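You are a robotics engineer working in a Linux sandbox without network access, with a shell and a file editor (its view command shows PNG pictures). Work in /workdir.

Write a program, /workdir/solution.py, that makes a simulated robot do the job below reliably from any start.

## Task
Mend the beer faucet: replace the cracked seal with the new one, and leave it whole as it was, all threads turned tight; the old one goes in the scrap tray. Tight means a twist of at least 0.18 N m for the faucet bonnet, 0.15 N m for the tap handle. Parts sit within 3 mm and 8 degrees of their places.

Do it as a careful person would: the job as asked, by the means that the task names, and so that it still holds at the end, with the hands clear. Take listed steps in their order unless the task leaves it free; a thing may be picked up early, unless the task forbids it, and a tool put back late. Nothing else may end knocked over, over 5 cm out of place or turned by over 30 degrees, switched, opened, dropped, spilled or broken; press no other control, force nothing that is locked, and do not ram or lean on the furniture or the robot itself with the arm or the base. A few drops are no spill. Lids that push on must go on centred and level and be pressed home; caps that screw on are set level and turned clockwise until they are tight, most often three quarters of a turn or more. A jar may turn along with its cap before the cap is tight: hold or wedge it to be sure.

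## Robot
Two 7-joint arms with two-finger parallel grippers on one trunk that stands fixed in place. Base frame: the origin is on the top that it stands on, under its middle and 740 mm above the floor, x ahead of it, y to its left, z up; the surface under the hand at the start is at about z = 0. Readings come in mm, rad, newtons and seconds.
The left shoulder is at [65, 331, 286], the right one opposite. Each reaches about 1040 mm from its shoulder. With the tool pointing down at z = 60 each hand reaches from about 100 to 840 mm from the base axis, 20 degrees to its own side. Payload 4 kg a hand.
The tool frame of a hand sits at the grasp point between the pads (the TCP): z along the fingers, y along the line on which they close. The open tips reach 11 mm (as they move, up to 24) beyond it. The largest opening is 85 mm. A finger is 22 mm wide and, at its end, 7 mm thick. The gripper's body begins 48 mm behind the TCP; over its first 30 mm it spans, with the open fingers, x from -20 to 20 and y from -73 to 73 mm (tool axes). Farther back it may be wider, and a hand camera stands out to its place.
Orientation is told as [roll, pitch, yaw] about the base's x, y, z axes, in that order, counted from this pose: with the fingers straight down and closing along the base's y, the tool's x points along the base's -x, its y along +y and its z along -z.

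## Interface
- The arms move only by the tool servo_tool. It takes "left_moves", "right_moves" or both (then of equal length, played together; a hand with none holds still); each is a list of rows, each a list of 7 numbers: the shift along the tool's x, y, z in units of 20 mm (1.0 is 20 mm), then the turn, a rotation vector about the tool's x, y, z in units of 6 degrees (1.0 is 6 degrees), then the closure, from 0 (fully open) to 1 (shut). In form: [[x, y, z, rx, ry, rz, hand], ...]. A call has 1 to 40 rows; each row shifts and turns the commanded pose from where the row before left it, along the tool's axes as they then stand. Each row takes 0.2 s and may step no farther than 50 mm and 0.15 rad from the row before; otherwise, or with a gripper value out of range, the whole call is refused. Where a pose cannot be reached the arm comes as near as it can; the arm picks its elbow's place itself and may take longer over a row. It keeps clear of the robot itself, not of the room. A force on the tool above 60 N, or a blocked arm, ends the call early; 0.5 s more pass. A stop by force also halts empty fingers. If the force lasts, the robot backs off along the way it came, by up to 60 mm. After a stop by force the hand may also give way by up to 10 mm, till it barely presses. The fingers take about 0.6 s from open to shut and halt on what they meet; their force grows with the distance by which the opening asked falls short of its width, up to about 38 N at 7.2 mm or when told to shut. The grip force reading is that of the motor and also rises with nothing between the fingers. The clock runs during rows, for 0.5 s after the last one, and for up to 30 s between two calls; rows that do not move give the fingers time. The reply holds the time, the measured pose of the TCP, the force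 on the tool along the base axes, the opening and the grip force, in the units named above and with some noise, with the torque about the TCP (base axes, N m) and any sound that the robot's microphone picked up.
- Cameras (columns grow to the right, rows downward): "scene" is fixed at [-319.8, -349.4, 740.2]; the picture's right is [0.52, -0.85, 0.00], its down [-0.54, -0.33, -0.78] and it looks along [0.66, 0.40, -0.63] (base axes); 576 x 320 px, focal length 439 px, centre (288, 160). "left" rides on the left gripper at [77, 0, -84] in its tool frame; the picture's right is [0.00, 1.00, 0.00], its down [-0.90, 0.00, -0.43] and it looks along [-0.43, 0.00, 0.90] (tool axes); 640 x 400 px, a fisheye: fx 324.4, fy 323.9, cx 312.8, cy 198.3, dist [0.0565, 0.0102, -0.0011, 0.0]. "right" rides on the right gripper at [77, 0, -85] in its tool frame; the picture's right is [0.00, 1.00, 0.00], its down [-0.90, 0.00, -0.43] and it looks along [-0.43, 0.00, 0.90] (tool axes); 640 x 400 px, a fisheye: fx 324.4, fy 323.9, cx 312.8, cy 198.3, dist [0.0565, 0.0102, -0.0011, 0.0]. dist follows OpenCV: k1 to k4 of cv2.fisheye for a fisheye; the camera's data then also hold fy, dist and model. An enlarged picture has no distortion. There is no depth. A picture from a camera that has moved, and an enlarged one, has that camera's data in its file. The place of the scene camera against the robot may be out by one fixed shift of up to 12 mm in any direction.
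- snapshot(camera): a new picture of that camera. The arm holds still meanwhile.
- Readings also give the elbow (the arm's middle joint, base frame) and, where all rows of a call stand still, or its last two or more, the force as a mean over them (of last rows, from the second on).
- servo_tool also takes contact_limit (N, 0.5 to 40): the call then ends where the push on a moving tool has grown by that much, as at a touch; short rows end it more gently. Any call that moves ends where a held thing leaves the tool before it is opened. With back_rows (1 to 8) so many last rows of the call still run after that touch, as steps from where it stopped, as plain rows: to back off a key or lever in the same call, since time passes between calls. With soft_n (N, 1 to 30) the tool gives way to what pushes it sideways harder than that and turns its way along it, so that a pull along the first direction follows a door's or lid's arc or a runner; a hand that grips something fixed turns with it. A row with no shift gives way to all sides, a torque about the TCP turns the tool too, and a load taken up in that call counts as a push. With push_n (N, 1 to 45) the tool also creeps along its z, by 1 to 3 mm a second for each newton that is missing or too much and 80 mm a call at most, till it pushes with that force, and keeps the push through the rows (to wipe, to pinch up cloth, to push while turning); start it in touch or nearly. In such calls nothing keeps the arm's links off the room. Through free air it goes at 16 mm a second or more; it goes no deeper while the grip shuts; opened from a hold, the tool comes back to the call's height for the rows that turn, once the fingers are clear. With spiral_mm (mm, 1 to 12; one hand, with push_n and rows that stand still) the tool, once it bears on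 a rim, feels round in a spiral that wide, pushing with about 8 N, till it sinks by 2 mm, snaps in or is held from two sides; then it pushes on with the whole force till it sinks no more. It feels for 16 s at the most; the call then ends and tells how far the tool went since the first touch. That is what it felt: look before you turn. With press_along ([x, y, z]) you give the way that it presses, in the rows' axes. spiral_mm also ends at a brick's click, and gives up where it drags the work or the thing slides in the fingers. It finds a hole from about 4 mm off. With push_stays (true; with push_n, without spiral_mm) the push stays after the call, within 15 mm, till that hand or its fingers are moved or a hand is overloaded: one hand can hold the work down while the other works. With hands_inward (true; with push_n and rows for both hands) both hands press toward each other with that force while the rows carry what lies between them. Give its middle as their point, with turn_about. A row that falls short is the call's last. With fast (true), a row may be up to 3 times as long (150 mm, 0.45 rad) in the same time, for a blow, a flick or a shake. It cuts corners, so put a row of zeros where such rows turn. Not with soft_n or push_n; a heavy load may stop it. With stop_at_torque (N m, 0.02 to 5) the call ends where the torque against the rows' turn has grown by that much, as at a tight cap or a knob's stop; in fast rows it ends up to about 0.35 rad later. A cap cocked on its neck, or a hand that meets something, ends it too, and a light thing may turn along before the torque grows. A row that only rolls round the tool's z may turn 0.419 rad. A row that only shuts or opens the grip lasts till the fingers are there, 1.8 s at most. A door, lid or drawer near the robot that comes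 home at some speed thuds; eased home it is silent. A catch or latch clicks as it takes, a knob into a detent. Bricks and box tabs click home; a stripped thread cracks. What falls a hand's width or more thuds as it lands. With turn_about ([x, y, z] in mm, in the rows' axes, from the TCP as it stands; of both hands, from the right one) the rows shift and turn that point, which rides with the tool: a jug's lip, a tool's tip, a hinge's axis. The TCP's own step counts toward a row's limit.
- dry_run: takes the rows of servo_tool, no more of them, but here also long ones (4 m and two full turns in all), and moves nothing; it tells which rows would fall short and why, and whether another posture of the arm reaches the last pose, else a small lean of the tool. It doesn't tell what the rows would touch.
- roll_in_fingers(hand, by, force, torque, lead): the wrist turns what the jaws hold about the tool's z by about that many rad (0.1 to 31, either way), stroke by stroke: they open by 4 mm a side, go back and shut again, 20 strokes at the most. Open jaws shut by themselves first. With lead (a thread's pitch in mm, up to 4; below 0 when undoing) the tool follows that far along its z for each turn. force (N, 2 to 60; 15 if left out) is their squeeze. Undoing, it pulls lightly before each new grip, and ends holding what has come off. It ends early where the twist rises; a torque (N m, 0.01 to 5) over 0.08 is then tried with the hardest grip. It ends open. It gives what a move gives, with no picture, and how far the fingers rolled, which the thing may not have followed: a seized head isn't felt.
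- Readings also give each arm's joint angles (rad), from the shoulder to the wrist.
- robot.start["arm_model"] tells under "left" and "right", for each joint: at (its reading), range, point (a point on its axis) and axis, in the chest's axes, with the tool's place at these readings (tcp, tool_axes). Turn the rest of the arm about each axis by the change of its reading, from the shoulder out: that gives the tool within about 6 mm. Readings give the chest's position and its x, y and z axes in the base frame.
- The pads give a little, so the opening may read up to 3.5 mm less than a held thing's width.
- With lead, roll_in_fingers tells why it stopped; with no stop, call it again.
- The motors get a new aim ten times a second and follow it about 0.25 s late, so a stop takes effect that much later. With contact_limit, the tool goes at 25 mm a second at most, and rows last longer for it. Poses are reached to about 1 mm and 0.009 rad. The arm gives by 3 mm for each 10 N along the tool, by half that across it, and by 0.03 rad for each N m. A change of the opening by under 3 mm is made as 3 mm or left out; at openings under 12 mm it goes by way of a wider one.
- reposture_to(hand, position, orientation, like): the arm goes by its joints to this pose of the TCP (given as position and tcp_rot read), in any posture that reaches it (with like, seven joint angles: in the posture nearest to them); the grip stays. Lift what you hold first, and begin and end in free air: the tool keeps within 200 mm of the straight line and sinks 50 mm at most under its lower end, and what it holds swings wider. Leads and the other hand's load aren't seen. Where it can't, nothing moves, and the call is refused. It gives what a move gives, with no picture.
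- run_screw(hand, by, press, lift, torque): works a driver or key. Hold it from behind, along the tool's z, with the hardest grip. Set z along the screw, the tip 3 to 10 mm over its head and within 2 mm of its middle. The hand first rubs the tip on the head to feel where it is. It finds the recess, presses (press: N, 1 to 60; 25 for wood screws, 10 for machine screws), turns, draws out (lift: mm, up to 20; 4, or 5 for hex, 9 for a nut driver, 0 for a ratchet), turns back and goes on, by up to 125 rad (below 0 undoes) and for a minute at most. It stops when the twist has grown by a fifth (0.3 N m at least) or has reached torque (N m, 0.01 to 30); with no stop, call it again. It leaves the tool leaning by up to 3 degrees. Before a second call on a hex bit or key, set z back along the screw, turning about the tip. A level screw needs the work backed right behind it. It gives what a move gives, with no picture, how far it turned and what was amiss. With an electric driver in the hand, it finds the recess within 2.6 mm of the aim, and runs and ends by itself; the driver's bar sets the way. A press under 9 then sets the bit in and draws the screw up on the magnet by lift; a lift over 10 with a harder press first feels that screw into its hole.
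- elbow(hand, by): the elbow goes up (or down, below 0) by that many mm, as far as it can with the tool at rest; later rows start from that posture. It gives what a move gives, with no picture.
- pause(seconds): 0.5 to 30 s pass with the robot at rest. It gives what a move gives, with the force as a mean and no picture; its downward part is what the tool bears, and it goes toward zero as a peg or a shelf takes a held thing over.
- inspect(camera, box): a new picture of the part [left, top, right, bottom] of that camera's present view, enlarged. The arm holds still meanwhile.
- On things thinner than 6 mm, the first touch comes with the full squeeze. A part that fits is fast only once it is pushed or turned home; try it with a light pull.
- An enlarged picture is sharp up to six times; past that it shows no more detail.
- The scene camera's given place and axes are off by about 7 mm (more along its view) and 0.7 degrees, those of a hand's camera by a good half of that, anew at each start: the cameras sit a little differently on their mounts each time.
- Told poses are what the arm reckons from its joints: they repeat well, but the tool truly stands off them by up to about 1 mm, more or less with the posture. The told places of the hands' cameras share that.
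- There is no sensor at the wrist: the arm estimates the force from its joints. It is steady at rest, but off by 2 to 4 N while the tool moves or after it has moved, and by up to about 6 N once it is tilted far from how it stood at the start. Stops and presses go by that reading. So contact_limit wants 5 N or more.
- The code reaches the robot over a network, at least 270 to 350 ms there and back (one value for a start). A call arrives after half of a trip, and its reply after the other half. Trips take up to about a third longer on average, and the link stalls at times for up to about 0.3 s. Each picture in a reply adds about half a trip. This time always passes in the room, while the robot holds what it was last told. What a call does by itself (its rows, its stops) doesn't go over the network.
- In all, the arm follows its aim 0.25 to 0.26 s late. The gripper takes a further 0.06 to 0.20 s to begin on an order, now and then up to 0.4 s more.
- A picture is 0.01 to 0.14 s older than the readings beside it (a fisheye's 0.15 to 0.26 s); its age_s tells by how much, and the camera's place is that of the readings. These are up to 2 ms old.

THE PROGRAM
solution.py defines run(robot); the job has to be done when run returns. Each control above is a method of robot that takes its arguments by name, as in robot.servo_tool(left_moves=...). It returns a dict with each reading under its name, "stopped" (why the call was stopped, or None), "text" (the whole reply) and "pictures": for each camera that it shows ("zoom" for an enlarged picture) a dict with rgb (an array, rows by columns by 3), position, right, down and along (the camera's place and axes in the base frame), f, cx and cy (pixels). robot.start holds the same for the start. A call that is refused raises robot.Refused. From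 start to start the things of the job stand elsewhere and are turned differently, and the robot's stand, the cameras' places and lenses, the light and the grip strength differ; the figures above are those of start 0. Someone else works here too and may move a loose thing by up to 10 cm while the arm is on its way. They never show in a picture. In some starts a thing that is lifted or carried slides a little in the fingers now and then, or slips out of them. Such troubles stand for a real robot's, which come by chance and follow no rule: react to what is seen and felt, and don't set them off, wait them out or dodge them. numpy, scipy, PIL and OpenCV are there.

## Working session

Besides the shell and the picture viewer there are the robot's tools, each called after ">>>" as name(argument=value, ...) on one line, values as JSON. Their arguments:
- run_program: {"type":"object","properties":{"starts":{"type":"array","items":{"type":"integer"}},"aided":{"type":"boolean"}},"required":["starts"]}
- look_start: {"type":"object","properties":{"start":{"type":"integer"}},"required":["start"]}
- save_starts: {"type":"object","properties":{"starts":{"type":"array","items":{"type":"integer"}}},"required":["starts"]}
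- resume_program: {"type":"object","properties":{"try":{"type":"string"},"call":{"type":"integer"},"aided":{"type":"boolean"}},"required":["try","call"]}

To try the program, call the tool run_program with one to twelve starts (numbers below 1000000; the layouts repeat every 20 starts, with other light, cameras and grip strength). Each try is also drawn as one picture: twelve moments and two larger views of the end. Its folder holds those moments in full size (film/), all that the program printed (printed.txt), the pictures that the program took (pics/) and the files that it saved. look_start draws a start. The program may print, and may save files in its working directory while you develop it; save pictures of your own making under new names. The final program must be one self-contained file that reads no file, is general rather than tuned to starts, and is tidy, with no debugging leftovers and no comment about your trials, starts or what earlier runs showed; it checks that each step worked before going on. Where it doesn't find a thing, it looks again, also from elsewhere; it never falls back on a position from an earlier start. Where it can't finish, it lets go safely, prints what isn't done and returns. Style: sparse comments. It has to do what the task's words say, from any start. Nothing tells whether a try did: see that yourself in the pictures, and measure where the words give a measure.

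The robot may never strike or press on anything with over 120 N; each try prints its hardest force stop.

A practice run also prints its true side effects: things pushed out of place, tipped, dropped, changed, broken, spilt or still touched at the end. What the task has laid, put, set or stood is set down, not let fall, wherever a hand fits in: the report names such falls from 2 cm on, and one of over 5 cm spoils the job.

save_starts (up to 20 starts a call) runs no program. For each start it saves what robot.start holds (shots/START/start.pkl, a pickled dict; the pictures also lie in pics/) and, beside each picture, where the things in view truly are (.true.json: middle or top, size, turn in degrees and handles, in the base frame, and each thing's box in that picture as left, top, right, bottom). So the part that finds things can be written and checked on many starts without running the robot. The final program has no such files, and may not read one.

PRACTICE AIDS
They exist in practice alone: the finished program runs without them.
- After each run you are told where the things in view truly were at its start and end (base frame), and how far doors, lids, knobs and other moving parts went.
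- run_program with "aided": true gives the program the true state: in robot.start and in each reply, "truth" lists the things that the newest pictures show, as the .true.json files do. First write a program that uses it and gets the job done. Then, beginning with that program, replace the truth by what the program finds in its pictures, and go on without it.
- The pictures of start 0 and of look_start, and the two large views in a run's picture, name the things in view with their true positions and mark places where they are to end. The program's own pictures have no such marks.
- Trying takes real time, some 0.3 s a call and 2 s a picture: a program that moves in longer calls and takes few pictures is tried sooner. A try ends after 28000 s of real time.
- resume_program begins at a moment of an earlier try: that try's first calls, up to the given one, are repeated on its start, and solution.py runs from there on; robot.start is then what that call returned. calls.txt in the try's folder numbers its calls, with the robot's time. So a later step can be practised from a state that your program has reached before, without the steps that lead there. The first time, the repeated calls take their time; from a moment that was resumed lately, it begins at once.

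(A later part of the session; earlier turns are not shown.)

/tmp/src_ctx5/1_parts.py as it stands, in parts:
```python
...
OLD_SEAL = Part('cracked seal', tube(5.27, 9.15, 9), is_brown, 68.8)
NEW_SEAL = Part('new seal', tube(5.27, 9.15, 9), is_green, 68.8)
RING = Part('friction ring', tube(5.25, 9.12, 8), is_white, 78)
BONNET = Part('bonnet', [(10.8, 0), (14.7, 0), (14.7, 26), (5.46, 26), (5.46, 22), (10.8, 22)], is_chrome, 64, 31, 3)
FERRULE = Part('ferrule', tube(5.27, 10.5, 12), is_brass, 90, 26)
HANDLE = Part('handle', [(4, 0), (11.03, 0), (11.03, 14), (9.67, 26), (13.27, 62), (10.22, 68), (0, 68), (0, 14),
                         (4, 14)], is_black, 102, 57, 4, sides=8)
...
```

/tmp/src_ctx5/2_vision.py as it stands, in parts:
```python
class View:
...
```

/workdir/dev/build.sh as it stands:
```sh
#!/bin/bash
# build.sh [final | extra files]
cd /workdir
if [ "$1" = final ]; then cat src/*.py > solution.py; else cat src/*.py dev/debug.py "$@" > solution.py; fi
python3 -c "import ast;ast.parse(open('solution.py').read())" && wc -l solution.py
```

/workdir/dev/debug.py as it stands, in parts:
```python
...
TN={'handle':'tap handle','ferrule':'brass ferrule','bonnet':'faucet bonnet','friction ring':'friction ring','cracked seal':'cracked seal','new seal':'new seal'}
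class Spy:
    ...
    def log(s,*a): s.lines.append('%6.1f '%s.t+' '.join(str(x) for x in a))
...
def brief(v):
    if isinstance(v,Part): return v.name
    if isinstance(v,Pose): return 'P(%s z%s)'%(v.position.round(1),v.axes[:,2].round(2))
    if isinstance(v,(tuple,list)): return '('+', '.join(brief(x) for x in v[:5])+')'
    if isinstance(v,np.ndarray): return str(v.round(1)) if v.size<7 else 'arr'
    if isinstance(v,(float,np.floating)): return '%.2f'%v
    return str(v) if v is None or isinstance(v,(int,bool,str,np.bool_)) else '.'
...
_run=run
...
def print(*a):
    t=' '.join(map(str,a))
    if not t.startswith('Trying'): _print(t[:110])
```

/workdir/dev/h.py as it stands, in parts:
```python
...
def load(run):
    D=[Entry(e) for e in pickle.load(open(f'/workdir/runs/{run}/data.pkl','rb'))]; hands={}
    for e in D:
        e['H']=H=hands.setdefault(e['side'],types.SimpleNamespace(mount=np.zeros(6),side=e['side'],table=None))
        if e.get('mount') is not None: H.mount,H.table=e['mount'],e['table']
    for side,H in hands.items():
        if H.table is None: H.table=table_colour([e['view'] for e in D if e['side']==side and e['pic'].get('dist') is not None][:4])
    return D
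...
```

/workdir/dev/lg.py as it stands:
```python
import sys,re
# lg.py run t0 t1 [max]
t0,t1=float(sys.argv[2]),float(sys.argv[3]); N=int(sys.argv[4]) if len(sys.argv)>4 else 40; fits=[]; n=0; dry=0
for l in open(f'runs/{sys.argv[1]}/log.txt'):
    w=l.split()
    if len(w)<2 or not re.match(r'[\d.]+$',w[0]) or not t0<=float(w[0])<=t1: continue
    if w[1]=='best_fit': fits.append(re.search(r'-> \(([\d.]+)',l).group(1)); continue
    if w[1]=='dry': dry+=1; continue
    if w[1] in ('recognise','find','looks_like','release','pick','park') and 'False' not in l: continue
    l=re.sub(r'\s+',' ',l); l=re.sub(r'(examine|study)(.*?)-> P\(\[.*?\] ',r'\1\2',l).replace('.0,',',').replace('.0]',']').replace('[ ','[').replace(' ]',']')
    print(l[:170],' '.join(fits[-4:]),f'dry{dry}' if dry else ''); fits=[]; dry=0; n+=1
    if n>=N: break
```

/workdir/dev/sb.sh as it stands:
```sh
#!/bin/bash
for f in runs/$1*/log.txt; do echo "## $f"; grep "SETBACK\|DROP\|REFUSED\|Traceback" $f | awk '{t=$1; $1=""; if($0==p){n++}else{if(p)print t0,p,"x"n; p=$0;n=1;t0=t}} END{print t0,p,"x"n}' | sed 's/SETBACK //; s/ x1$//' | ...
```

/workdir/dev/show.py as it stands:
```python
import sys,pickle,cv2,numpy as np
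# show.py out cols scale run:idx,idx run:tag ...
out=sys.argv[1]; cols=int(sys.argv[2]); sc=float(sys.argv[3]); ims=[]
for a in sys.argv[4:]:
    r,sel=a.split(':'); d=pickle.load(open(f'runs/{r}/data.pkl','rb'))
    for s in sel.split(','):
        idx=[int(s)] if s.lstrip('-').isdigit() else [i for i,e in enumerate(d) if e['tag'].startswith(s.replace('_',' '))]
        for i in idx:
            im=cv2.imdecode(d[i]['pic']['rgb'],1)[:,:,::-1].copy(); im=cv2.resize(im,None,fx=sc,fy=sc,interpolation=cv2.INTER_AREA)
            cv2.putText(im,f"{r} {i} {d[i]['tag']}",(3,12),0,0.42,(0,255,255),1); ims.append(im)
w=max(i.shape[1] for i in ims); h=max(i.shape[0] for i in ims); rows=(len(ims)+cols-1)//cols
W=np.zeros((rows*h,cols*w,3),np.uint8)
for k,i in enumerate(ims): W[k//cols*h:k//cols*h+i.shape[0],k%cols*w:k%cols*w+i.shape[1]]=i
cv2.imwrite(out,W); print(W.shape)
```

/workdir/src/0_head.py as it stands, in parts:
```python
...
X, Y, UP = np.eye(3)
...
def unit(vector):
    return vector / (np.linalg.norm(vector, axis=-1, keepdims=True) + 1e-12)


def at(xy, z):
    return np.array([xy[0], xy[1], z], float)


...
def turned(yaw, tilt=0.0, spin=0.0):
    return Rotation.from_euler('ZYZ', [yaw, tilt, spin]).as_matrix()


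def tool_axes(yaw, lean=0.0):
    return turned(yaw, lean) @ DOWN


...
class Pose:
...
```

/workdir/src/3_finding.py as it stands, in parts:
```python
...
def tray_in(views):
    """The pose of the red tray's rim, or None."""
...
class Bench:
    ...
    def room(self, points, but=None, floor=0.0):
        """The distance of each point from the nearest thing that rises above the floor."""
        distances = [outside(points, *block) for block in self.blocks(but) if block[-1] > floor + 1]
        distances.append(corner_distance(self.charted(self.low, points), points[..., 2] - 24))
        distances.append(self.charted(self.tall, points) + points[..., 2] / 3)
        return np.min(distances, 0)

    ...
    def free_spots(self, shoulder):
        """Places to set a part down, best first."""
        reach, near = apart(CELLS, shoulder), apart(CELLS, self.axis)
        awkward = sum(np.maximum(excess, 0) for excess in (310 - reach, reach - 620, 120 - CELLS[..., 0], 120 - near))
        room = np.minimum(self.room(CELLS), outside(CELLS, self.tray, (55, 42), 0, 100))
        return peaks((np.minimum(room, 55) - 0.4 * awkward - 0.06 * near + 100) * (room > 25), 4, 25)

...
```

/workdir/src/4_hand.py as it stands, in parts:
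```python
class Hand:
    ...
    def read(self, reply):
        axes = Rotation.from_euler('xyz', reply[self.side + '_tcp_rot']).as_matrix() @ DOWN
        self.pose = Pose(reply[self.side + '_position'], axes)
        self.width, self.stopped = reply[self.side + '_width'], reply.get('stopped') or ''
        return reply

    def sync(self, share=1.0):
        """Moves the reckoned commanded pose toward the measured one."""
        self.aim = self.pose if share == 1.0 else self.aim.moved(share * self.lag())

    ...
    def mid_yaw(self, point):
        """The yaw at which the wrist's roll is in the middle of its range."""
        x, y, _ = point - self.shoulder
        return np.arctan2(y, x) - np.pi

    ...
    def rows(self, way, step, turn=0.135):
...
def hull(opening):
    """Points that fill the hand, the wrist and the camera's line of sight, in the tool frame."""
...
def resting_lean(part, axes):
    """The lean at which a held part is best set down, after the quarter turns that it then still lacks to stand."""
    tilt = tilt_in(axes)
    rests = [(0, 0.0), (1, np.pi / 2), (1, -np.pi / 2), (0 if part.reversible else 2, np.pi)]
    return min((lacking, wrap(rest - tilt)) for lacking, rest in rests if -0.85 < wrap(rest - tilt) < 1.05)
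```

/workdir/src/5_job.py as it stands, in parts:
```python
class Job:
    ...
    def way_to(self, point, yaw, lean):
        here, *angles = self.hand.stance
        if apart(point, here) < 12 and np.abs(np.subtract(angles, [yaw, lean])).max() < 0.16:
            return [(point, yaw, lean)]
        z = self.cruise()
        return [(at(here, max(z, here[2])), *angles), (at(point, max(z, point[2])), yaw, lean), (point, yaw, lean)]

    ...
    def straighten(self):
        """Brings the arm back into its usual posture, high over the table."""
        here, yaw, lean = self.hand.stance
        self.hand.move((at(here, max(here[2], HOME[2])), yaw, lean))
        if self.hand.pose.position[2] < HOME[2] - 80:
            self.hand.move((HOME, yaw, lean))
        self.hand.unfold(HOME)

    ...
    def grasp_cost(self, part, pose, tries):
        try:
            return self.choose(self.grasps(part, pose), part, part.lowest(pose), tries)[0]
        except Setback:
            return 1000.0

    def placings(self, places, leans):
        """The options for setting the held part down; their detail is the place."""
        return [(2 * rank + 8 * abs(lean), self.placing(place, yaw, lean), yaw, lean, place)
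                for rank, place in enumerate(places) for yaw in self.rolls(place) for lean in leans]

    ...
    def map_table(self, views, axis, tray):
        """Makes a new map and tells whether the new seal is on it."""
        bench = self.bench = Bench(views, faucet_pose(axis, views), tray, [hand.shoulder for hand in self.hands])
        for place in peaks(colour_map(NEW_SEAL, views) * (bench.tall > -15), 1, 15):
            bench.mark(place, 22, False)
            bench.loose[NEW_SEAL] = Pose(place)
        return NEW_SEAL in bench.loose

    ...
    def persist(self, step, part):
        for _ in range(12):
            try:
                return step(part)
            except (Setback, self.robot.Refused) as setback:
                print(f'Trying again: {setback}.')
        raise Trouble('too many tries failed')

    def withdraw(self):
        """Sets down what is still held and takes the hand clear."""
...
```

>>> run_program(starts=[38,39,40,41,42,43,44,45,46,47,48,49], aided=true)

```text
start 38: the program ran to its end; ended at 704 s after 305 calls; force stops 0; side effects: none; picture: runs/026_start38/film.png
truly, at the start (base frame, mm): new seal middle [337.0, 11.0, 5.0], turned 96.0 degrees; brass ferrule middle [223.0, 40.0, 96.0], turned -90.0 degrees; faucet bonnet middle [223.0, 40.0, 77.0], turned -90.0 degrees; tap handle middle [223.0, 40.0, 136.0], turned -90.0 degrees; scrap top [92.0, 125.0, 4.0], turned 72.0 degrees; faucet leaflet middle [488.0, 65.0, 133.0], turned -93.0 degrees; peg block middle [270.0, -150.0, 12.0], turned -90.0 degrees; long brown tile middle [328.0, 355.0, 6.0], turned -90.0 degrees; short white tile middle [195.0, 325.0, 6.0], turned 0.0 degrees; short black tile middle [270.0, 370.0, 6.0], turned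 -90.0 degrees
truly, at the end (base frame, mm): new seal middle [223.0, 41.0, 73.0], turned 39.0 degrees; brass ferrule middle [224.0, 40.0, 96.0], turned 132.0 degrees; faucet bonnet middle [223.0, 40.0, 77.0], turned 117.0 degrees; tap handle middle [223.0, 40.0, 136.0], turned -110.0 degrees; cracked seal middle [95.0, 125.0, 9.0], turned 3.0 degrees; scrap top [92.0, 125.0, 4.0], turned 72.0 degrees; mosaic sample middle [449.0, 640.0, 77.0], turned -90.0 degrees; square black tile middle [305.0, 455.0, 6.0], turned -90.0 degrees
The faucet is mended.

start 39: the program ran to its end; ended at 714 s after 302 calls; force stops 0; side effects: none; picture: runs/026_start39/film.png
truly, at the start (base frame, mm): new seal middle [347.0, -53.0, 5.0], turned -162.0 degrees; brass ferrule middle [223.0, 40.0, 96.0], turned -90.0 degrees; faucet bonnet middle [223.0, 40.0, 77.0], turned -90.0 degrees; tap handle middle [223.0, 40.0, 136.0], turned -90.0 degrees; scrap top [210.0, 213.0, 4.0], turned -121.0 degrees; faucet leaflet middle [518.0, 5.0, 133.0], turned -91.0 degrees; scrap tray middle [210.0, 213.0, 11.0], turned -121.0 degrees; long brown tile middle [328.0, 355.0, 6.0], turned -90.0 degrees; short white tile middle [195.0, 325.0, 6.0], turned 0.0 degrees; short black tile middle [270.0, 370.0, 6.0], turned -90.0 degrees; peg block middle [270.0, -150.0, 12.0], turned -90.0 degrees; small teal tile middle [190.0, 384.0, 6.0], turned -90.0 degrees
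truly, at the end (base frame, mm): new seal middle [222.0, 41.0, 73.0], turned 87.0 degrees; brass ferrule middle [224.0, 40.0, 96.0], turned 133.0 degrees; faucet bonnet middle [223.0, 40.0, 77.0], turned -110.0 degrees; tap handle middle [223.0, 40.0, 136.0], turned -107.0 degrees; cracked seal middle [211.0, 211.0, 9.0], turned -9.0 degrees; scrap top [210.0, 213.0, 4.0], turned -121.0 degrees; mosaic sample middle [449.0, 640.0, 77.0], turned -90.0 degrees; square black tile middle [305.0, 455.0, 6.0], turned -90.0 degrees
The faucet is mended.

start 40: the program ran to its end; ended at 878 s after 407 calls; force stops 0; side effects: none; picture: runs/026_start40/film.png
truly, at the start (base frame, mm): new seal middle [149.0, -122.0, 5.0], turned 135.0 degrees; faucet bonnet middle [223.0, 40.0, 77.0], turned -90.0 degrees; tap handle middle [223.0, 40.0, 136.0], turned -90.0 degrees; scrap top [294.0, 171.0, 4.0], turned -88.0 degrees; faucet leaflet middle [518.0, 111.0, 133.0], turned -99.0 degrees; scrap tray middle [294.0, 171.0, 11.0], turned -88.0 degrees; peg block middle [270.0, -150.0, 12.0], turned -90.0 degrees; long brown tile middle [328.0, 355.0, 6.0], turned -90.0 degrees
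truly, at the end (base frame, mm): new seal middle [223.0, 39.0, 73.0], turned -141.0 degrees; brass ferrule middle [223.0, 39.0, 96.0], turned 142.0 degrees; faucet bonnet middle [223.0, 40.0, 77.0], turned -105.0 degrees; tap handle middle [223.0, 40.0, 136.0], turned -103.0 degrees; cracked seal middle [294.0, 169.0, 9.0], turned -31.0 degrees; scrap top [294.0, 171.0, 4.0], turned -88.0 degrees; mosaic sample middle [449.0, 640.0, 77.0], turned -90.0 degrees; square black tile middle [305.0, 455.0, 6.0], turned -90.0 degrees
The faucet is mended.

start 41: the program ran to its end; ended at 702 s after 304 calls; force stops 0; side effects: none; picture: runs/026_start41/film.png
truly, at the start (base frame, mm): new seal middle [231.0, -106.0, 5.0], turned 13.0 degrees; brass ferrule middle [173.0, -10.0, 96.0], turned -90.0 degrees; faucet bonnet middle [173.0, -10.0, 77.0], turned -90.0 degrees; tap handle middle [173.0, -10.0, 136.0], turned -90.0 degrees; scrap top [116.0, 172.0, 4.0], turned -91.0 degrees; faucet leaflet middle [504.0, 54.0, 133.0], turned -86.0 degrees; peg block middle [220.0, -200.0, 12.0], turned -90.0 degrees; wiring chart middle [756.0, 20.0, 133.0], turned 90.0 degrees
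truly, at the end (base frame, mm): new seal middle [172.0, -11.0, 73.0], turned 154.0 degrees; brass ferrule middle [173.0, -10.0, 96.0], turned 139.0 degrees; faucet bonnet middle [173.0, -10.0, 77.0], turned -113.0 degrees; tap handle middle [173.0, -10.0, 136.0], turned -106.0 degrees; cracked seal middle [119.0, 169.0, 9.0], turned -151.0 degrees; scrap top [116.0, 172.0, 4.0], turned -91.0 degrees; mosaic sample middle [399.0, 590.0, 77.0], turned -90.0 degrees
The faucet is mended.

start 42: the program ran to its end; ended at 703 s after 321 calls; force stops 0; side effects: none; picture: runs/026_start42/film.png
truly, at the start (base frame, mm): new seal middle [403.0, 67.0, 5.0], turned 86.0 degrees; brass ferrule middle [340.0, 77.0, 96.0], turned -180.0 degrees; faucet bonnet middle [340.0, 77.0, 77.0], turned -180.0 degrees; tap handle middle [340.0, 77.0, 136.0], turned -180.0 degrees; scrap top [506.0, 88.0, 4.0], turned -153.0 degrees; faucet leaflet middle [424.0, -208.0, 133.0], turned -172.0 degrees; scrap tray middle [506.0, 88.0, 11.0], turned -153.0 degrees
truly, at the end (base frame, mm): new seal middle [339.0, 77.0, 73.0], turned 120.0 degrees; brass ferrule middle [339.0, 77.0, 96.0], turned 31.0 degrees; faucet bonnet middle [340.0, 77.0, 77.0], turned 161.0 degrees; tap handle middle [340.0, 77.0, 136.0], turned 154.0 degrees; cracked seal middle [504.0, 89.0, 9.0], turned -118.0 degrees; scrap top [506.0, 88.0, 4.0], turned -153.0 degrees; wiring chart middle [370.0, -506.0, 133.0], turned 0.0 degrees
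The faucet is mended.

start 43: the program ran to its end; ended at 642 s after 276 calls; force stops 0; side effects: none; picture: runs/026_start43/film.png
truly, at the start (base frame, mm): new seal middle [71.0, -187.0, 5.0], turned -29.0 degrees; brass ferrule middle [223.0, -160.0, 96.0], turned -90.0 degrees; faucet bonnet middle [223.0, -160.0, 77.0], turned -90.0 degrees; tap handle middle [223.0, -160.0, 136.0], turned -90.0 degrees; scrap top [157.0, -5.0, 4.0], turned -94.0 degrees; faucet leaflet middle [555.0, -183.0, 133.0], turned -89.0 degrees
truly, at the end (base frame, mm): new seal middle [223.0, -161.0, 73.0], turned -137.0 degrees; friction ring middle [223.0, -161.0, 82.0], turned -94.0 degrees; brass ferrule middle [223.0, -160.0, 96.0], turned 130.0 degrees; faucet bonnet middle [223.0, -160.0, 77.0], turned -110.0 degrees; tap handle middle [223.0, -160.0, 136.0], turned -107.0 degrees; cracked seal middle [157.0, -8.0, 9.0], turned -21.0 degrees; scrap top [157.0, -5.0, 4.0], turned -94.0 degrees; mosaic sample middle [449.0, 440.0, 77.0], turned -90.0 degrees
The faucet is mended.

start 44: the program ran to its end; ended at 643 s after 274 calls; force stops 0; side effects: none; picture: runs/026_start44/film.png
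truly, at the start (base frame, mm): new seal middle [51.0, -183.0, 5.0], turned 143.0 degrees; brass ferrule middle [223.0, -160.0, 96.0], turned -90.0 degrees; faucet bonnet middle [223.0, -160.0, 77.0], turned -90.0 degrees; tap handle middle [223.0, -160.0, 136.0], turned -90.0 degrees; scrap top [130.0, -41.0, 4.0], turned -65.0 degrees; faucet leaflet middle [517.0, -121.0, 133.0], turned -94.0 degrees; peg block middle [270.0, -350.0, 12.0], turned -90.0 degrees
truly, at the end (base frame, mm): friction ring middle [223.0, -161.0, 82.0], turned -79.0 degrees; brass ferrule middle [223.0, -161.0, 96.0], turned 140.0 degrees; faucet bonnet middle [223.0, -160.0, 77.0], turned -112.0 degrees; tap handle middle [223.0, -160.0, 136.0], turned -101.0 degrees; cracked seal middle [134.0, -41.0, 9.0], turned 5.0 degrees; scrap top [130.0, -41.0, 4.0], turned -65.0 degrees; mosaic sample middle [449.0, 440.0, 77.0], turned -90.0 degrees
The faucet is mended.

start 45: the program ran to its end; ended at 705 s after 320 calls; force stops 0; side effects: none; picture: runs/026_start45/film.png
truly, at the start (base frame, mm): new seal middle [14.0, -157.0, 5.0], turned 169.0 degrees; brass ferrule middle [223.0, -160.0, 96.0], turned -90.0 degrees; faucet bonnet middle [223.0, -160.0, 77.0], turned -90.0 degrees; tap handle middle [223.0, -160.0, 136.0], turned -90.0 degrees; scrap top [116.0, -54.0, 4.0], turned -100.0 degrees; faucet leaflet middle [535.0, -113.0, 133.0], turned -101.0 degrees; long brown tile middle [328.0, 155.0, 6.0], turned -90.0 degrees; peg block middle [270.0, -350.0, 12.0], turned -90.0 degrees; wiring chart middle [806.0, -130.0, 133.0], turned 90.0 degrees; short black tile middle [270.0, 170.0, 6.0], turned -90.0 degrees
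truly, at the end (base frame, mm): new seal middle [223.0, -159.0, 73.0], turned -170.0 degrees; brass ferrule middle [224.0, -161.0, 96.0], turned 128.0 degrees; faucet bonnet middle [223.0, -160.0, 77.0], turned -129.0 degrees; tap handle middle [223.0, -160.0, 136.0], turned -109.0 degrees; cracked seal middle [117.0, -57.0, 9.0], turned -40.0 degrees; scrap top [116.0, -54.0, 4.0], turned -100.0 degrees; mosaic sample middle [449.0, 440.0, 77.0], turned -90.0 degrees; laying grid middle [235.0, 440.0, 8.0], turned -90.0 degrees
The faucet is mended.

start 46: the program ran to its end; ended at 645 s after 278 calls; force stops 0; side effects: none; picture: runs/026_start46/film.png
truly, at the start (base frame, mm): new seal middle [180.0, -85.0, 5.0], turned -71.0 degrees; brass ferrule middle [223.0, 40.0, 96.0], turned -90.0 degrees; faucet bonnet middle [223.0, 40.0, 77.0], turned -90.0 degrees; tap handle middle [223.0, 40.0, 136.0], turned -90.0 degrees; scrap top [280.0, 192.0, 4.0], turned -77.0 degrees; long brown tile middle [328.0, 355.0, 6.0], turned -90.0 degrees; faucet leaflet middle [502.0, -33.0, 133.0], turned -81.0 degrees; short black tile middle [270.0, 370.0, 6.0], turned -90.0 degrees; square black tile middle [305.0, 455.0, 6.0], turned -90.0 degrees; scrap tray middle [280.0, 192.0, 11.0], turned -77.0 degrees; short white tile middle [195.0, 325.0, 6.0], turned 0.0 degrees; mosaic sample middle [449.0, 640.0, 77.0], turned -90.0 degrees; small teal tile middle [190.0, 384.0, 6.0], turned -90.0 degrees; large cream tile middle [205.0, 455.0, 6.0], turned 0.0 degrees; peg block middle [270.0, -150.0, 12.0], turned -90.0 degrees
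truly, at the end (base frame, mm): new seal middle [224.0, 40.0, 73.0], turned -97.0 degrees; brass ferrule middle [223.0, 39.0, 96.0], turned 134.0 degrees; faucet bonnet middle [223.0, 40.0, 77.0], turned -109.0 degrees; tap handle middle [223.0, 40.0, 136.0], turned -108.0 degrees; cracked seal middle [281.0, 190.0, 9.0], turned -137.0 degrees; scrap top [280.0, 192.0, 4.0], turned -77.0 degrees; mosaic sample middle [449.0, 640.0, 77.0], turned -90.0 degrees; square black tile middle [305.0, 455.0, 6.0], turned -90.0 degrees
The faucet is mended.

start 47: the program ran to its end; ended at 646 s after 277 calls; force stops 0; side effects: none; picture: runs/026_start47/film.png
truly, at the start (base frame, mm): new seal middle [307.0, -84.0, 5.0], turned -76.0 degrees; faucet bonnet middle [340.0, 77.0, 77.0], turned 180.0 degrees; tap handle middle [340.0, 77.0, 136.0], turned -180.0 degrees; scrap top [428.0, 190.0, 4.0], turned -167.0 degrees; faucet leaflet middle [477.0, -242.0, 133.0], turned 175.0 degrees; scrap tray middle [428.0, 190.0, 11.0], turned -167.0 degrees; peg block middle [150.0, 30.0, 12.0], turned -180.0 degrees
truly, at the end (base frame, mm): new seal middle [341.0, 77.0, 73.0], turned -81.0 degrees; brass ferrule middle [340.0, 77.0, 96.0], turned 52.0 degrees; faucet bonnet middle [340.0, 77.0, 77.0], turned 159.0 degrees; tap handle middle [340.0, 77.0, 136.0], turned 180.0 degrees; cracked seal middle [428.0, 189.0, 9.0], turned -139.0 degrees; scrap top [428.0, 190.0, 4.0], turned -167.0 degrees; wiring chart middle [370.0, -506.0, 133.0], turned 0.0 degrees
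The faucet is mended.

start 48: the program ran to its end; ended at 872 s after 439 calls; force stops 0; side effects: none; picture: runs/026_start48/film.png
truly, at the start (base frame, mm): new seal middle [43.0, -111.0, 5.0], turned 61.0 degrees; brass ferrule middle [173.0, -10.0, 96.0], turned -90.0 degrees; faucet bonnet middle [173.0, -10.0, 77.0], turned -90.0 degrees; tap handle middle [173.0, -10.0, 136.0], turned -90.0 degrees; scrap top [209.0, 174.0, 4.0], turned -102.0 degrees; faucet leaflet middle [484.0, -82.0, 133.0], turned -88.0 degrees; peg block middle [220.0, -200.0, 12.0], turned -90.0 degrees
truly, at the end (base frame, mm): new seal middle [174.0, -10.0, 73.0], turned 94.0 degrees; friction ring middle [173.0, -10.0, 82.0], turned -94.0 degrees; brass ferrule middle [174.0, -11.0, 96.0], turned 139.0 degrees; faucet bonnet middle [173.0, -10.0, 77.0], turned 67.0 degrees; tap handle middle [173.0, -10.0, 136.0], turned -110.0 degrees; cracked seal middle [211.0, 170.0, 9.0], turned -155.0 degrees; scrap top [210.0, 174.0, 4.0], turned -102.0 degrees; mosaic sample middle [399.0, 590.0, 77.0], turned -90.0 degrees
The faucet is mended.

start 49: the program ran to its end; ended at 923 s after 1157 calls; force stops 0; side effects: none; picture: runs/026_start49/film.png
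truly, at the start (base frame, mm): new seal middle [253.0, -86.0, 5.0], turned 114.0 degrees; brass ferrule middle [223.0, 40.0, 96.0], turned -90.0 degrees; faucet bonnet middle [223.0, 40.0, 77.0], turned -90.0 degrees; tap handle middle [223.0, 40.0, 136.0], turned -90.0 degrees; scrap top [123.0, 86.0, 4.0], turned -112.0 degrees; faucet leaflet middle [521.0, 23.0, 133.0], turned -91.0 degrees; peg block middle [270.0, -150.0, 12.0], turned -90.0 degrees; long brown tile middle [328.0, 355.0, 6.0], turned -90.0 degrees; short white tile middle [195.0, 325.0, 6.0], turned 0.0 degrees; short black tile middle [270.0, 370.0, 6.0], turned -90.0 degrees; scrap tray middle [123.0, 86.0, 11.0], turned -112.0 degrees
truly, at the end (base frame, mm): new seal middle [223.0, 41.0, 74.0], turned 97.0 degrees; friction ring middle [224.0, 40.0, 82.0], turned -91.0 degrees; brass ferrule middle [358.0, 42.0, 6.0], turned 104.0 degrees; faucet bonnet middle [222.0, 141.0, 13.0], turned 164.0 degrees; tap handle middle [246.0, 159.0, 34.0], turned -64.0 degrees; cracked seal middle [124.0, 87.0, 9.0], turned -1.0 degrees; scrap top [123.0, 86.0, 4.0], turned -112.0 degrees; mosaic sample middle [449.0, 640.0, 77.0], turned -90.0 degrees; square black tile middle [305.0, 455.0, 6.0], turned -90.0 degrees
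Stopped: too many tries failed. Not done: fit the bonnet; fit the ferrule; fit the handle; check that the crac
While setting a part down: the place of the bonnet is out of reach.
While setting a part down: the place of the bonnet is out of reach.
While setting a part down: the place of the bonnet is out of reach.
```

```bash
cd /workdir; dev/sb.sh 026 | grep -v '^  x$' | grep -B1 -v '^##' | grep -v '^--'; grep -n "SETBACK" runs/026_start49/log.txt | head -2
```

```text
## runs/026_start38/log.txt
392.3  pick the bonnet is not as it was last seen
## runs/026_start39/log.txt
347.9  pick the new seal is not as it was last seen
## runs/026_start40/log.txt
345.5  pick the new seal is not as it was last seen x4
548.8  put_on the new seal had to be gripped anew
## runs/026_start41/log.txt
342.0  pick the new seal is not as it was last seen
## runs/026_start42/log.txt
353.1  put_on the new seal had to be gripped anew
510.1  pick the ferrule is not as it was last seen
## runs/026_start48/log.txt
314.9  set_down the cracked seal left the fingers
453.4  put_on the bonnet left the fingers
558.4  put_on the bonnet had to be gripped anew x2
## runs/026_start49/log.txt
250.7  set_down the bonnet left the fingers
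429.2  choose the place of the bonnet is out of reach x15
50: 250.7 SETBACK set_down the bonnet left the fingers
171: 429.2 SETBACK choose the place of the bonnet is out of reach
```

```bash
cd /workdir; python3 dev/lg.py 026_start49 235 445 34; grep -A4 "  dry" runs/026_start49/log.txt | sed -n '1,4p' | cut -c1-200; echo; python3 dev/lg.py 026_start40 340 560 22
```

```text
 241.4 hold bonnet -> grip P([0.5 -0. 31.] z[-0. 0. -1.]) w29.7 at [222.5 39.8 90.5] true [223, 40, 90] t0 #26   
 244.6 take_off bonnet -> grip P([0.5 -0. 31.] z[-0. 0. -1.]) w29.7 at [222.5 39.8 146.7] #26   
 244.6 choose bonnet -> (0.44, [311.6 142.9 31.], -2.84, -0.00, [312. 143. 0.]) #26   
 249.3 ! servo_tool move go bonnet ['heard: thud', 'stopped in row 16 (right hand): the held thing left the tool; the commanded pose is now the measured one']   
 250.7 SETBACK set_down the bonnet left the fingers   
 283.0 study bonnet z[-0. -0. -1.]) c[221.9 140.7 13.3] at [222. 146. 0.] true [222, 141, 13] t180 #36  0.72 0.29 0.35 0.89 
 283.0 remove bonnet -> #36   
 296.0 on_stem friction ring -> 78 true [223, 40, 82] t0 #37  0.95 
 302.0 descend -> tcp [222.4 39.8 103.8] #37   
 305.2 hold friction ring -> grip P([0.1 0. 25.5] z[0. -0. -1.]) w17.2 at [222.9 39.5 90.1] true [223, 40, 90] t0 #37   
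 308.1 take_off friction ring -> grip P([0.1 0. 25.5] z[0. -0. -1.]) w17.2 at [222.5 39.6 136.6] #37   
 308.1 choose friction ring -> (0.24, [311.9 143. 25.5], -2.84, 0.00, [312. 143. 0.]) #37   
 314.3 measure_grip friction ring -> grip P([-0.1 -0.3 25.5] z[0.01 -0.01 -1.]) w17.2 at [311.3 143. 44.2] true [312, 143, 44] t0 #40  0.91 
 323.5 examine friction ring z[0. 0. 1.]) c[312.1 143. 4.] true [313, 143, 4] t0 #41  0.99 
 323.5 set_down -> True #41   
 323.5 remove friction ring -> #41   
 327.5 on_stem cracked seal -> 68.80 true [222, 40, 74] t0 #42  0.90 
 333.1 descend -> tcp [223.2 40. 93.7] #42   
 336.3 hold cracked seal -> grip P([-0.5 -0. 25.5] z[0. 0. -1.]) w16.8 at [222.5 40. 81.] true [223, 40, 82] t0 #42   
 339.3 take_off cracked seal -> grip P([-0.5 -0. 25.5] z[0. 0. -1.]) w16.8 at [222.5 39.4 136.3] #42   
 339.3 choose cracked seal -> (0.78, [123.2 85.6 29.5], -0.42, 0, [123.7 85.4 4.]) #42   
 346.7 measure_grip cracked seal -> grip P([-1.2 0.2 25.5] z[0.01 -0. -1.]) w16.8 at [124.5 85.1 48.1] true [124, 86, 49] t0 #45  0.97 
 356.1 examine cracked seal z[-0. -0. 1.]) c[123.3 86.3 8.5] true [124, 87, 9] t0 #46  0.97 
 356.1 set_down -> True #46   
 356.1 scrap cracked seal -> #46   
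 356.1 choose new seal -> (0.58, [252. -85. 25.5], -1.71, 0, [0. 0. 0.]) #46   
 362.2 examine new seal z[-0. 0.01 1.]) c[252.7 -86.4 4.5] true [253, -86, 5] t0 #47  0.99 
 365.6 descend -> tcp [253. -86. 40.8] #47   
 365.6 examine new seal z[-0. 0.01 1.]) c[252.4 -86.5 4.6] true [253, -86, 5] t0 #48  0.99 
 368.0 descend -> tcp [253. -85.3 25.] #48   
 368.0 examine new seal z[-0. 0.01 1.]) c[252.5 -86.6 4.5] true [253, -86, 5] t0 #49  0.95 
 369.9 hold new seal -> grip P([-1.2 -0. 24.9] z[0.01 0. -1.]) w17.9 at [252.8 -86.6 4.6] true [253, -86, 5] t0 #49   
 373.1 measure_grip new seal -> grip P([-1.4 -0.2 24.9] z[0.01 0. -1.]) w17.9 at [221.6 40.1 136.2] true [222, 41, 137] t0 #50  0.96 
 384.2 ! servo_tool put_on install new seal ['stopped in row 3 (right hand): it sank and bears again, or is held from two sides; the commanded pose is now the measured on  
 412.5   dry right hand would fall short: row 5 (row 5: the arm would meet the robot's body; short by 9.0 mm and 0.0 rad; another posture of the arm reaches the la
 412.5 choose bonnet -> (57.17, [213.6 139.2  28.1], 0.19, -0.52, [0. 0. 0.])  #56
 420.9 best_fit  -> (0.82, P([220.8 140.4  26.9] z[-0.  0. -1.]))  #57
 420.9 examine bonnet -> P([221.3 140.5  26.4] z[-0.  0. -1.]) c[221.3 140.5  13.4] true [222.0, 141.0, 13.0] t180 #57

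 342.0 examine new seal z[0.01 -0. 1.]) c[149.3 -121.2 4.6] true [149, -122, 5] t0 #41  0.99 
 345.5 descend -> tcp [149.6 -120.9 41.8] #41   
 345.5 examine new seal -> true [95, -47, 5] t0 #42  0.08 
 345.5 SETBACK pick the new seal is not as it was last seen   
 381.1 study new seal z[0.01 -0.01 1.]) c[95.9 -47.5 5.4] at [96. -49. 0.] true [95, -47, 5] t0 #52  0.99 0.40 0.99 0.45 
 381.1 choose new seal -> (30.87, [95.9 -47.5 26.3], -3.05, 0, [0. 0. 0.]) #52   
 389.7 examine new seal -> true [95, -47, 5] t0 #53  0.41 
 389.7 SETBACK pick the new seal is not as it was last seen   
 423.8 study new seal z[0.01 -0.01 1.]) c[95.9 -47.5 5.7] at [96. -49. 0.] true [95, -47, 5] t0 #63  0.99 0.42 0.99 0.43 
 423.8 choose new seal -> (36.46, [95.9 -47.5 26.6], -3.05, 0, [0. 0. 0.]) #63   dry2
 432.5 examine new seal -> true [95, -47, 5] t0 #64  0.43 
 432.5 SETBACK pick the new seal is not as it was last seen   
 466.3 study new seal z[0.01 -0. 1.]) c[95.9 -47.6 5.8] at [96. -49. 0.] true [95, -47, 5] t0 #74  0.99 0.40 0.99 0.44 
 466.3 choose new seal -> (42.11, [95.9 -47.6 26.7], -3.05, 0, [0. 0. 0.]) #74   dry2
 475.4 examine new seal -> true [95, -47, 5] t0 #75  0.41 
 475.4 SETBACK pick the new seal is not as it was last seen   
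 509.6 study new seal z[0. -0. 1.]) c[95.8 -47.7 5.3] at [96. -49. 0.] true [95, -47, 5] t0 #85  0.98 0.38 0.98 0.39 
 509.6 choose new seal -> (45.31, [97.3 -46.6 28.2], -5.66, 0.26, [0. 0. 0.]) #85   dry2
 522.8 examine new seal z[-0. -0.01 1.]) c[95.8 -46.9 5.3] true [95, -47, 5] t0 #86  1.00 
 526.4 descend -> tcp [98.2 -45.7 44.3] #86   
 526.4 examine new seal z[-0. -0.01 1.]) c[95.6 -47.4 5.3] true [95, -47, 5] t0 #87  0.99 
 528.8 descend -> tcp [97.6 -46.8 28.4] #87   
```

```bash
cd /workdir; awk '$1>=412 && $1<=431' runs/026_start49/log.txt | grep -v best_fit | sed -E 's/\s+/ /g' | cut -c1-330 | awk '/ dry /{n++; if(n>4) next} {print}' | head -20; echo; grep " dry " runs/026_start49/log.txt | awk '$1>=429{$1=""; print}' | sed -E 's/[0-9]+\.[0-9]+/N/g' | cut -c1-110 | sort | uniq -c | sort -rn | head -5; tail -5 runs/026_start49/log.txt | cut -c1-200; python3 dev/show.py /tmp/a.png 3 0.6 026_start40:53,52,86
```

```text
 412.5 on_stem friction ring -> 78 true [224.0, 40.0, 82.0] t0 #56
 412.5 install friction ring -> #56
 412.5 dry right hand would fall short: row 5 (row 5: the arm would meet the robot's body; short by 9.0 mm and 0.0 rad; another posture of the arm reaches the la
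 412.5 choose bonnet -> (57.17, [213.6 139.2 28.1], 0.19, -0.52, [0. 0. 0.]) #56
 420.9 examine bonnet -> P([221.3 140.5 26.4] z[-0. 0. -1.]) c[221.3 140.5 13.4] true [222.0, 141.0, 13.0] t180 #57
 424.2 descend -> tcp [214.1 138.8 57.9] #57
 424.2 examine bonnet -> P([221.4 140.6 26.4] z[-0. 0. -1.]) c[221.4 140.6 13.4] true [222.0, 141.0, 13.0] t180 #58
 427.2 descend -> tcp [213.8 139. 27.8] #58
 429.2 hold bonnet -> grip P([-6.1 -0. 4.9] z[0.5 0. 0.86]) w29.7 at [221.5 140.1 13.4] true [222.0, 141.0, 13.0] t180 #58
 429.2 pick bonnet -> #58
 429.2 dry right hand would fall short: row 5 (row 5: joint 1, 3, 4, 7 at its end (1 is at the shoulder); short by 82.0 mm and 0.0 rad; another posture of the ar
 429.2 dry right hand would fall short: row 5 (row 5: joint 1, 3, 4, 7 at its end (1 is at the shoulder); short by 82.0 mm and 0.0 rad; another posture of the ar
 429.2 dry right hand would fall short: row 5 (row 5: joint 1, 3, 4, 7 at its end (1 is at the shoulder); short by 82.0 mm and 0.0 rad; another posture of the ar
 429.2 SETBACK choose the place of the bonnet is out of reach
 429.2 SETBACK choose the place of the bonnet is out of reach
 429.2 SETBACK choose the place of the bonnet is out of reach
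 429.2 SETBACK choose the place of the bonnet is out of reach
 429.2 SETBACK choose the place of the bonnet is out of reach
 429.2 SETBACK choose the place of the bonnet is out of reach
 429.2 SETBACK choose the place of the bonnet is out of reach

     90  dry right hand would fall short: row 3, 4 (row 3: joint 6 at its end (1 is at the shoulder); short by N mm an
     60  dry right hand would fall short: row 5 (row 5: the arm would meet the robot's body; short by N mm and N rad; 
     45  dry right hand would fall short: row 6 (row 6: the arm would meet the robot's body; short by N mm and N rad; 
     45  dry right hand would fall short: row 5 (row 5: joint 1, 3, 4, 7 at its end (1 is at the shoulder); short by N
     45  dry right hand would fall short: row 4, 5 (row 4: joint 6 at its end (1 is at the shoulder); short by N mm an
 429.2   dry right hand would fall short: row 5, 6, 7 (row 5: the arm would meet the robot's body; short by 9.0 mm and 0.279 rad; another posture of the arm reache
 429.2   dry right hand would fall short: row 5 (row 5: the arm would meet the robot's body; short by 6.0 mm and 0.122 rad; another posture of the arm reaches the 
 429.2 SETBACK choose the place of the bonnet is out of reach
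 914.2 release  ->  tcp [213.9 138.8  27.6] #58
 922.6 {'servo_tool': 137, 'reposture_to': 2, 'snapshot': 26, 'dry_run': 959, 'inspect': 33} cpu 223
(384, 1152, 3)
```

View /tmp/a.png

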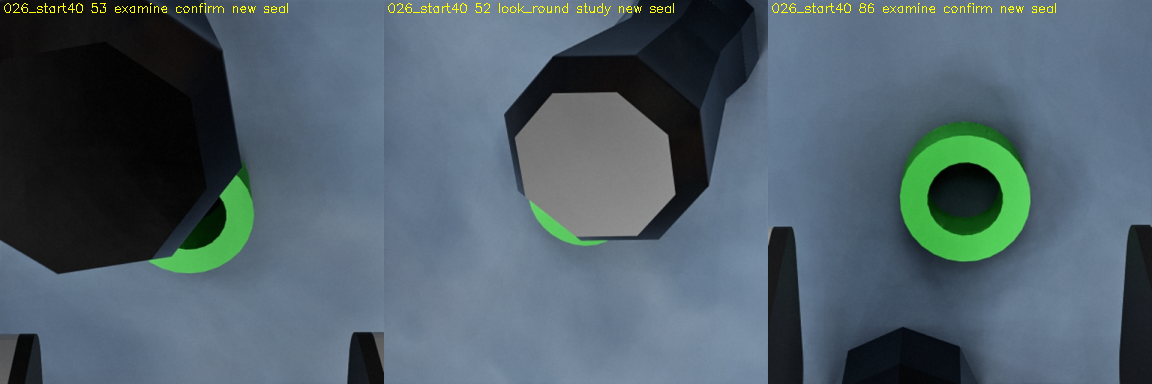

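```bash
cd /workdir; cat > dev/exp_park.py <<'E'
def EXPERIMENT(spy):
    park=Job.park
    def table(job,tag):
        H=job.hand; spots=job.bench.free_spots(H.shoulder); lacking,lean=resting_lean(job.held,job.grip.axes)
        spy.log('T',tag,'stance',brief(H.stance),'lean',lean,'spots',spots[:,:2].tolist())
        for cost,point,yaw,_,spot in job.placings(spots,[lean])[::2]:
            tool=Pose(point,tool_axes(yaw,lean)); room=job.bench.room(tool(hull(job.held.opening)),job.held,0).min()
            text=spy.robot.dry_run(**{H.side+'_moves':H.rows(job.way_to(point,yaw,lean),400,1.0)})['text']
            ok='every row is in reach' in text
            spy.log('T',spot[:2],'roll %.1f room %.0f'%(yaw-H.mid_yaw(point),room),'OK' if ok else text[28:75],'regrip %.0f %.0f'%tuple(job.grasp_cost(job.held,tool*job.grip,n) for n in (3,12)) if ok else '')
    def p2(job):
        try: return park(job)
        except Setback as e:
            if 'out of reach' not in str(e): raise
            table(job,'here'); job.straighten(); table(job,'home'); raise RuntimeError('stop')
    Job.park=p2
    _run(spy)
E
dev/build.sh dev/exp_park.py
```

```text
1459 solution.py
```

>>> run_program(starts=[49], aided=true)

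```text
start 49: the program ran to its end; ended at 639 s after 275 calls; force stops 0; side effects: none; picture: runs/027_start49/film.png
truly, at the start (base frame, mm): new seal middle [253.0, -86.0, 5.0], turned 114.0 degrees; brass ferrule middle [223.0, 40.0, 96.0], turned -90.0 degrees; faucet bonnet middle [223.0, 40.0, 77.0], turned -90.0 degrees; tap handle middle [223.0, 40.0, 136.0], turned -90.0 degrees; scrap top [123.0, 86.0, 4.0], turned -112.0 degrees; faucet leaflet middle [521.0, 23.0, 133.0], turned -91.0 degrees; peg block middle [270.0, -150.0, 12.0], turned -90.0 degrees; long brown tile middle [328.0, 355.0, 6.0], turned -90.0 degrees; short white tile middle [195.0, 325.0, 6.0], turned 0.0 degrees; short black tile middle [270.0, 370.0, 6.0], turned -90.0 degrees; scrap tray middle [123.0, 86.0, 11.0], turned -112.0 degrees
truly, at the end (base frame, mm): new seal middle [223.0, 41.0, 73.0], turned 98.0 degrees; brass ferrule middle [223.0, 40.0, 96.0], turned 12.0 degrees; faucet bonnet middle [223.0, 40.0, 77.0], turned -109.0 degrees; tap handle middle [223.0, 40.0, 136.0], turned -108.0 degrees; cracked seal middle [124.0, 86.0, 9.0], turned -2.0 degrees; scrap top [123.0, 86.0, 4.0], turned -112.0 degrees; mosaic sample middle [449.0, 640.0, 77.0], turned -90.0 degrees; square black tile middle [305.0, 455.0, 6.0], turned -90.0 degrees
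The faucet is mended.
```

```bash
cd /workdir; cat dev/h.py | head -30; awk '$2>=411 && $2<=430' runs/026_start49/calls.txt | grep -v dry_run | paste -sd' '; python3 - <<'E'
import pickle
d=pickle.load(open('runs/026_start49/data.pkl','rb'))
print([(i,x['tag'],x['side']) for i,x in enumerate(d[:18])][4:18:2])
print({k:v.get('centre') for k,v in d[-1]['truth'].items()})
E
```

```text
import pickle,glob,sys,time,types,os
for _f in sorted(glob.glob('/workdir/src/*.py')): exec(compile(open(_f).read(),_f,'exec'))
np.set_printoptions(suppress=True,linewidth=200,precision=2)
Z=UP
NAMES={'handle':'tap handle','ferrule':'brass ferrule','bonnet':'faucet bonnet','ring':'friction ring','old':'cracked seal','new':'new seal'}
KEY={'handle':HANDLE,'ferrule':FERRULE,'bonnet':BONNET,'ring':RING,'old':OLD_SEAL,'new':NEW_SEAL}
class Entry(dict):
    def __missing__(e,k):
        H=e['H']; H.pose,H.width=Pose(e['p'],e['R']),e['w']
        e['view']=View({**e['pic'],'rgb':cv2.imdecode(e['pic']['rgb'],1)},H); return e['view']
def load(run):
    D=[Entry(e) for e in pickle.load(open(f'/workdir/runs/{run}/data.pkl','rb'))]; hands={}
    for e in D:
        e['H']=H=hands.setdefault(e['side'],types.SimpleNamespace(mount=np.zeros(6),side=e['side'],table=None))
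        if e.get('mount') is not None: H.mount,H.table=e['mount'],e['table']
    for side,H in hands.items():
        if H.table is None: H.table=table_colour([e['view'] for e in D if e['side']==side and e['pic'].get('dist') is not None][:4])
    return D
def tagged(D,t): return [e for e in D if e['tag'].startswith(t)]
def draw(view,items,text=''):
    im=view.rgb[:,:,::-1].copy()
    for shape,pose in items:
        _,px,_=view.outline(shape,pose,1.2)
        for u,v in px: cv2.circle(im,(int(u*16),int(v*16)),16,(0,0,255),-1,cv2.LINE_AA,4)
    cv2.putText(im,text,(3,16),0,0.6,(0,255,255),2); return im
def mont(ims,cols,out='/tmp/v/a.png',sc=1):
    ims=[cv2.resize(i,None,fx=sc,fy=sc,interpolation=cv2.INTER_AREA) for i in ims]
    w=max(i.shape[1] for i in ims); h=max(i.shape[0] for i in ims); W=np.zeros(((len(ims)+cols-1)//cols*h,cols*w,3),np.uint8)
    for k,i in enumerate(ims): W[k//cols*h:k//cols*h+i.shape[0],k%cols*w:k%cols*w+i.shape[1]]=i
    cv2.imwrite(out,W)
199 411.1 s servo_tool 200 412.5 s servo_tool 201 412.9 s inspect 204 420.9 s servo_tool 205 421.2 s inspect 206 424.2 s servo_tool 207 424.6 s inspect 208 427.2 s servo_tool 209 429.2 s servo_tool
[(4, 'look_round survey ', 'right'), (6, 'look_round measure ', 'right'), (8, 'look_round measure ', 'right'), (10, 'look_round measure ', 'right'), (12, 'look_round measure ', 'right'), (14, 'look_round measure ', 'right'), (16, 'on_stem remove handle', 'right')]
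{'new seal': [223.0, 41.0, 74.0], 'brass ferrule': [358.0, 42.0, 6.0], 'faucet bonnet': [222.0, 141.0, 13.0], 'tap handle': [246.0, 159.0, 34.0], 'scrap': None, 'faucet leaflet': [521.0, 23.0, 133.0], 'peg block': [270.0, -150.0, 12.0], 'long brown tile': [328.0, 355.0, 6.0], 'short white tile': [195.0, 325.0, 6.0], 'short black tile': [270.0, 370.0, 6.0], 'scrap tray': [123.0, 86.0, 11.0], 'mosaic sample': [449.0, 640.0, 77.0], 'square black tile': [305.0, 455.0, 6.0], 'small teal tile': [190.0, 384.0, 6.0], 'large cream tile': [205.0, 455.0, 6.0], 'friction ring': [224.0, 40.0, 82.0], 'cracked seal': [124.0, 87.0, 9.0]}
```

```bash
cd /workdir; cat > dev/revive.py <<'E'
def revive(spy,run,t,stack,held=None,grip=None):
    D=[e for e in pickle.load(open(f'/workdir/runs/{run}/data.pkl','rb')) if e['t']<=t]
    first=pickle.load(open('/workdir/shots/0/start.pkl','rb')); last=D[-1]
    pics=dict(first['pictures'])
    now=dict(spy.start); spy.start={**first}; job=Job(spy); spy.start=now
    for H in job.hands:
        if H.side==last['side']: job.hand=H; H.mount,H.table=last['mount'],last['table']
    H=job.hand
    def view(e):
        H.pose,H.width=Pose(e['p'],e['R']),e['w']; return View({**e['pic'],'rgb':cv2.imdecode(e['pic']['rgb'],1)},H)
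    wide=[view(e) for e in D if e['tag'].startswith('look_round measure') and e['pic'].get('dist') is not None][-6:]
    H.lens=wide[0]
    for h in job.hands: h.read(now); h.sync()
    axis=at(D[0]['truth']['faucet bonnet']['centre'] if 'faucet bonnet' in D[0]['truth'] else D[12]['truth']['faucet bonnet']['centre'],0)
    job.overview=wide; job.map_table(wide,axis,tray_in(wide)); b=job.bench; b.stack=list(stack); b.loose={}
    for p in (OLD_SEAL,NEW_SEAL,RING,BONNET,FERRULE,HANDLE):
        tr=last['truth'].get(TN[p.name])
        if tr and p not in stack and p is not held and tr['tilt']<10: b.loose[p]=Pose(np.array(tr['centre'])-p.height/2*UP)
    if held:
        job.held,job.grip=held,grip; H.closure=1.0
    return job
def finish(job,parts):
    try:
        for p in parts: job.persist(job.install,p)
        print('finished')
    except Trouble as e: print('Trouble',e)
    job.withdraw()
def gripped(position,z):
    z=unit(np.array(z,float)); return Pose(position,turned(0,np.arctan2(z[0],z[2])))
E
cat > /tmp/e49.py <<'E'
def EXPERIMENT(spy):
    job=revive(spy,'026_start49',429.3,[NEW_SEAL,RING],BONNET,gripped([-6.1,0,4.9],[0.5,0,0.86]))
    def table(job,tag):
        H=job.hand; spots=job.bench.free_spots(H.shoulder); lacking,lean=resting_lean(job.held,job.grip.axes)
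        spy.log('T',tag,'stance',brief(H.stance),'lean',lean,'spots',spots[:,:2].tolist())
        for cost,point,yaw,_,spot in job.placings(spots,[lean])[::2]:
            tool=Pose(point,tool_axes(yaw,lean)); room=job.bench.room(tool(hull(job.held.opening)),job.held,0).min()
            text=spy.robot.dry_run(**{H.side+'_moves':H.rows(job.way_to(point,yaw,lean),400,1.0)})['text']
            ok='every row is in reach' in text
            spy.log('T',spot[:2],'roll %.1f room %.0f'%(yaw-H.mid_yaw(point),room),'OK' if ok else text[28:85],'regrip %.0f %.0f'%tuple(job.grasp_cost(job.held,tool*job.grip,n) for n in (3,12)) if ok else '')
    table(job,'here'); job.straighten(); table(job,'home')
E
dev/build.sh dev/revive.py /tmp/e49.py
```

```text
1482 solution.py
```

>>> resume_program(try="026_start49", call=209, aided=true)

```text
start 49: the program ran to its end; ended at 522 s after 203 calls; force stops 0; side effects: bf bonnet is still touched; picture: runs/028_start49/film.png
truly, at the start (base frame, mm): new seal middle [253.0, -86.0, 5.0], turned 114.0 degrees; brass ferrule middle [223.0, 40.0, 96.0], turned -90.0 degrees; faucet bonnet middle [223.0, 40.0, 77.0], turned -90.0 degrees; tap handle middle [223.0, 40.0, 136.0], turned -90.0 degrees; scrap top [123.0, 86.0, 4.0], turned -112.0 degrees; faucet leaflet middle [521.0, 23.0, 133.0], turned -91.0 degrees; peg block middle [270.0, -150.0, 12.0], turned -90.0 degrees; long brown tile middle [328.0, 355.0, 6.0], turned -90.0 degrees; short white tile middle [195.0, 325.0, 6.0], turned 0.0 degrees; short black tile middle [270.0, 370.0, 6.0], turned -90.0 degrees; scrap tray middle [123.0, 86.0, 11.0], turned -112.0 degrees
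truly, at the end (base frame, mm): new seal middle [223.0, 41.0, 74.0], turned 97.0 degrees; friction ring middle [224.0, 40.0, 82.0], turned -91.0 degrees; brass ferrule middle [358.0, 42.0, 6.0], turned 104.0 degrees; faucet bonnet middle [321.0, 0.0, 403.0], turned 21.0 degrees; tap handle middle [246.0, 159.0, 34.0], turned -64.0 degrees; cracked seal middle [124.0, 87.0, 9.0], turned -1.0 degrees; scrap top [123.0, 86.0, 4.0], turned -112.0 degrees; faucet leaflet middle [521.0, 23.0, 133.0], turned -91.0 degrees; mosaic sample middle [449.0, 640.0, 77.0], turned -90.0 degrees; peg block middle [270.0, -150.0, 12.0], turned -90.0 degrees; square black tile middle [305.0, 455.0, 6.0], turned -90.0 degrees
```

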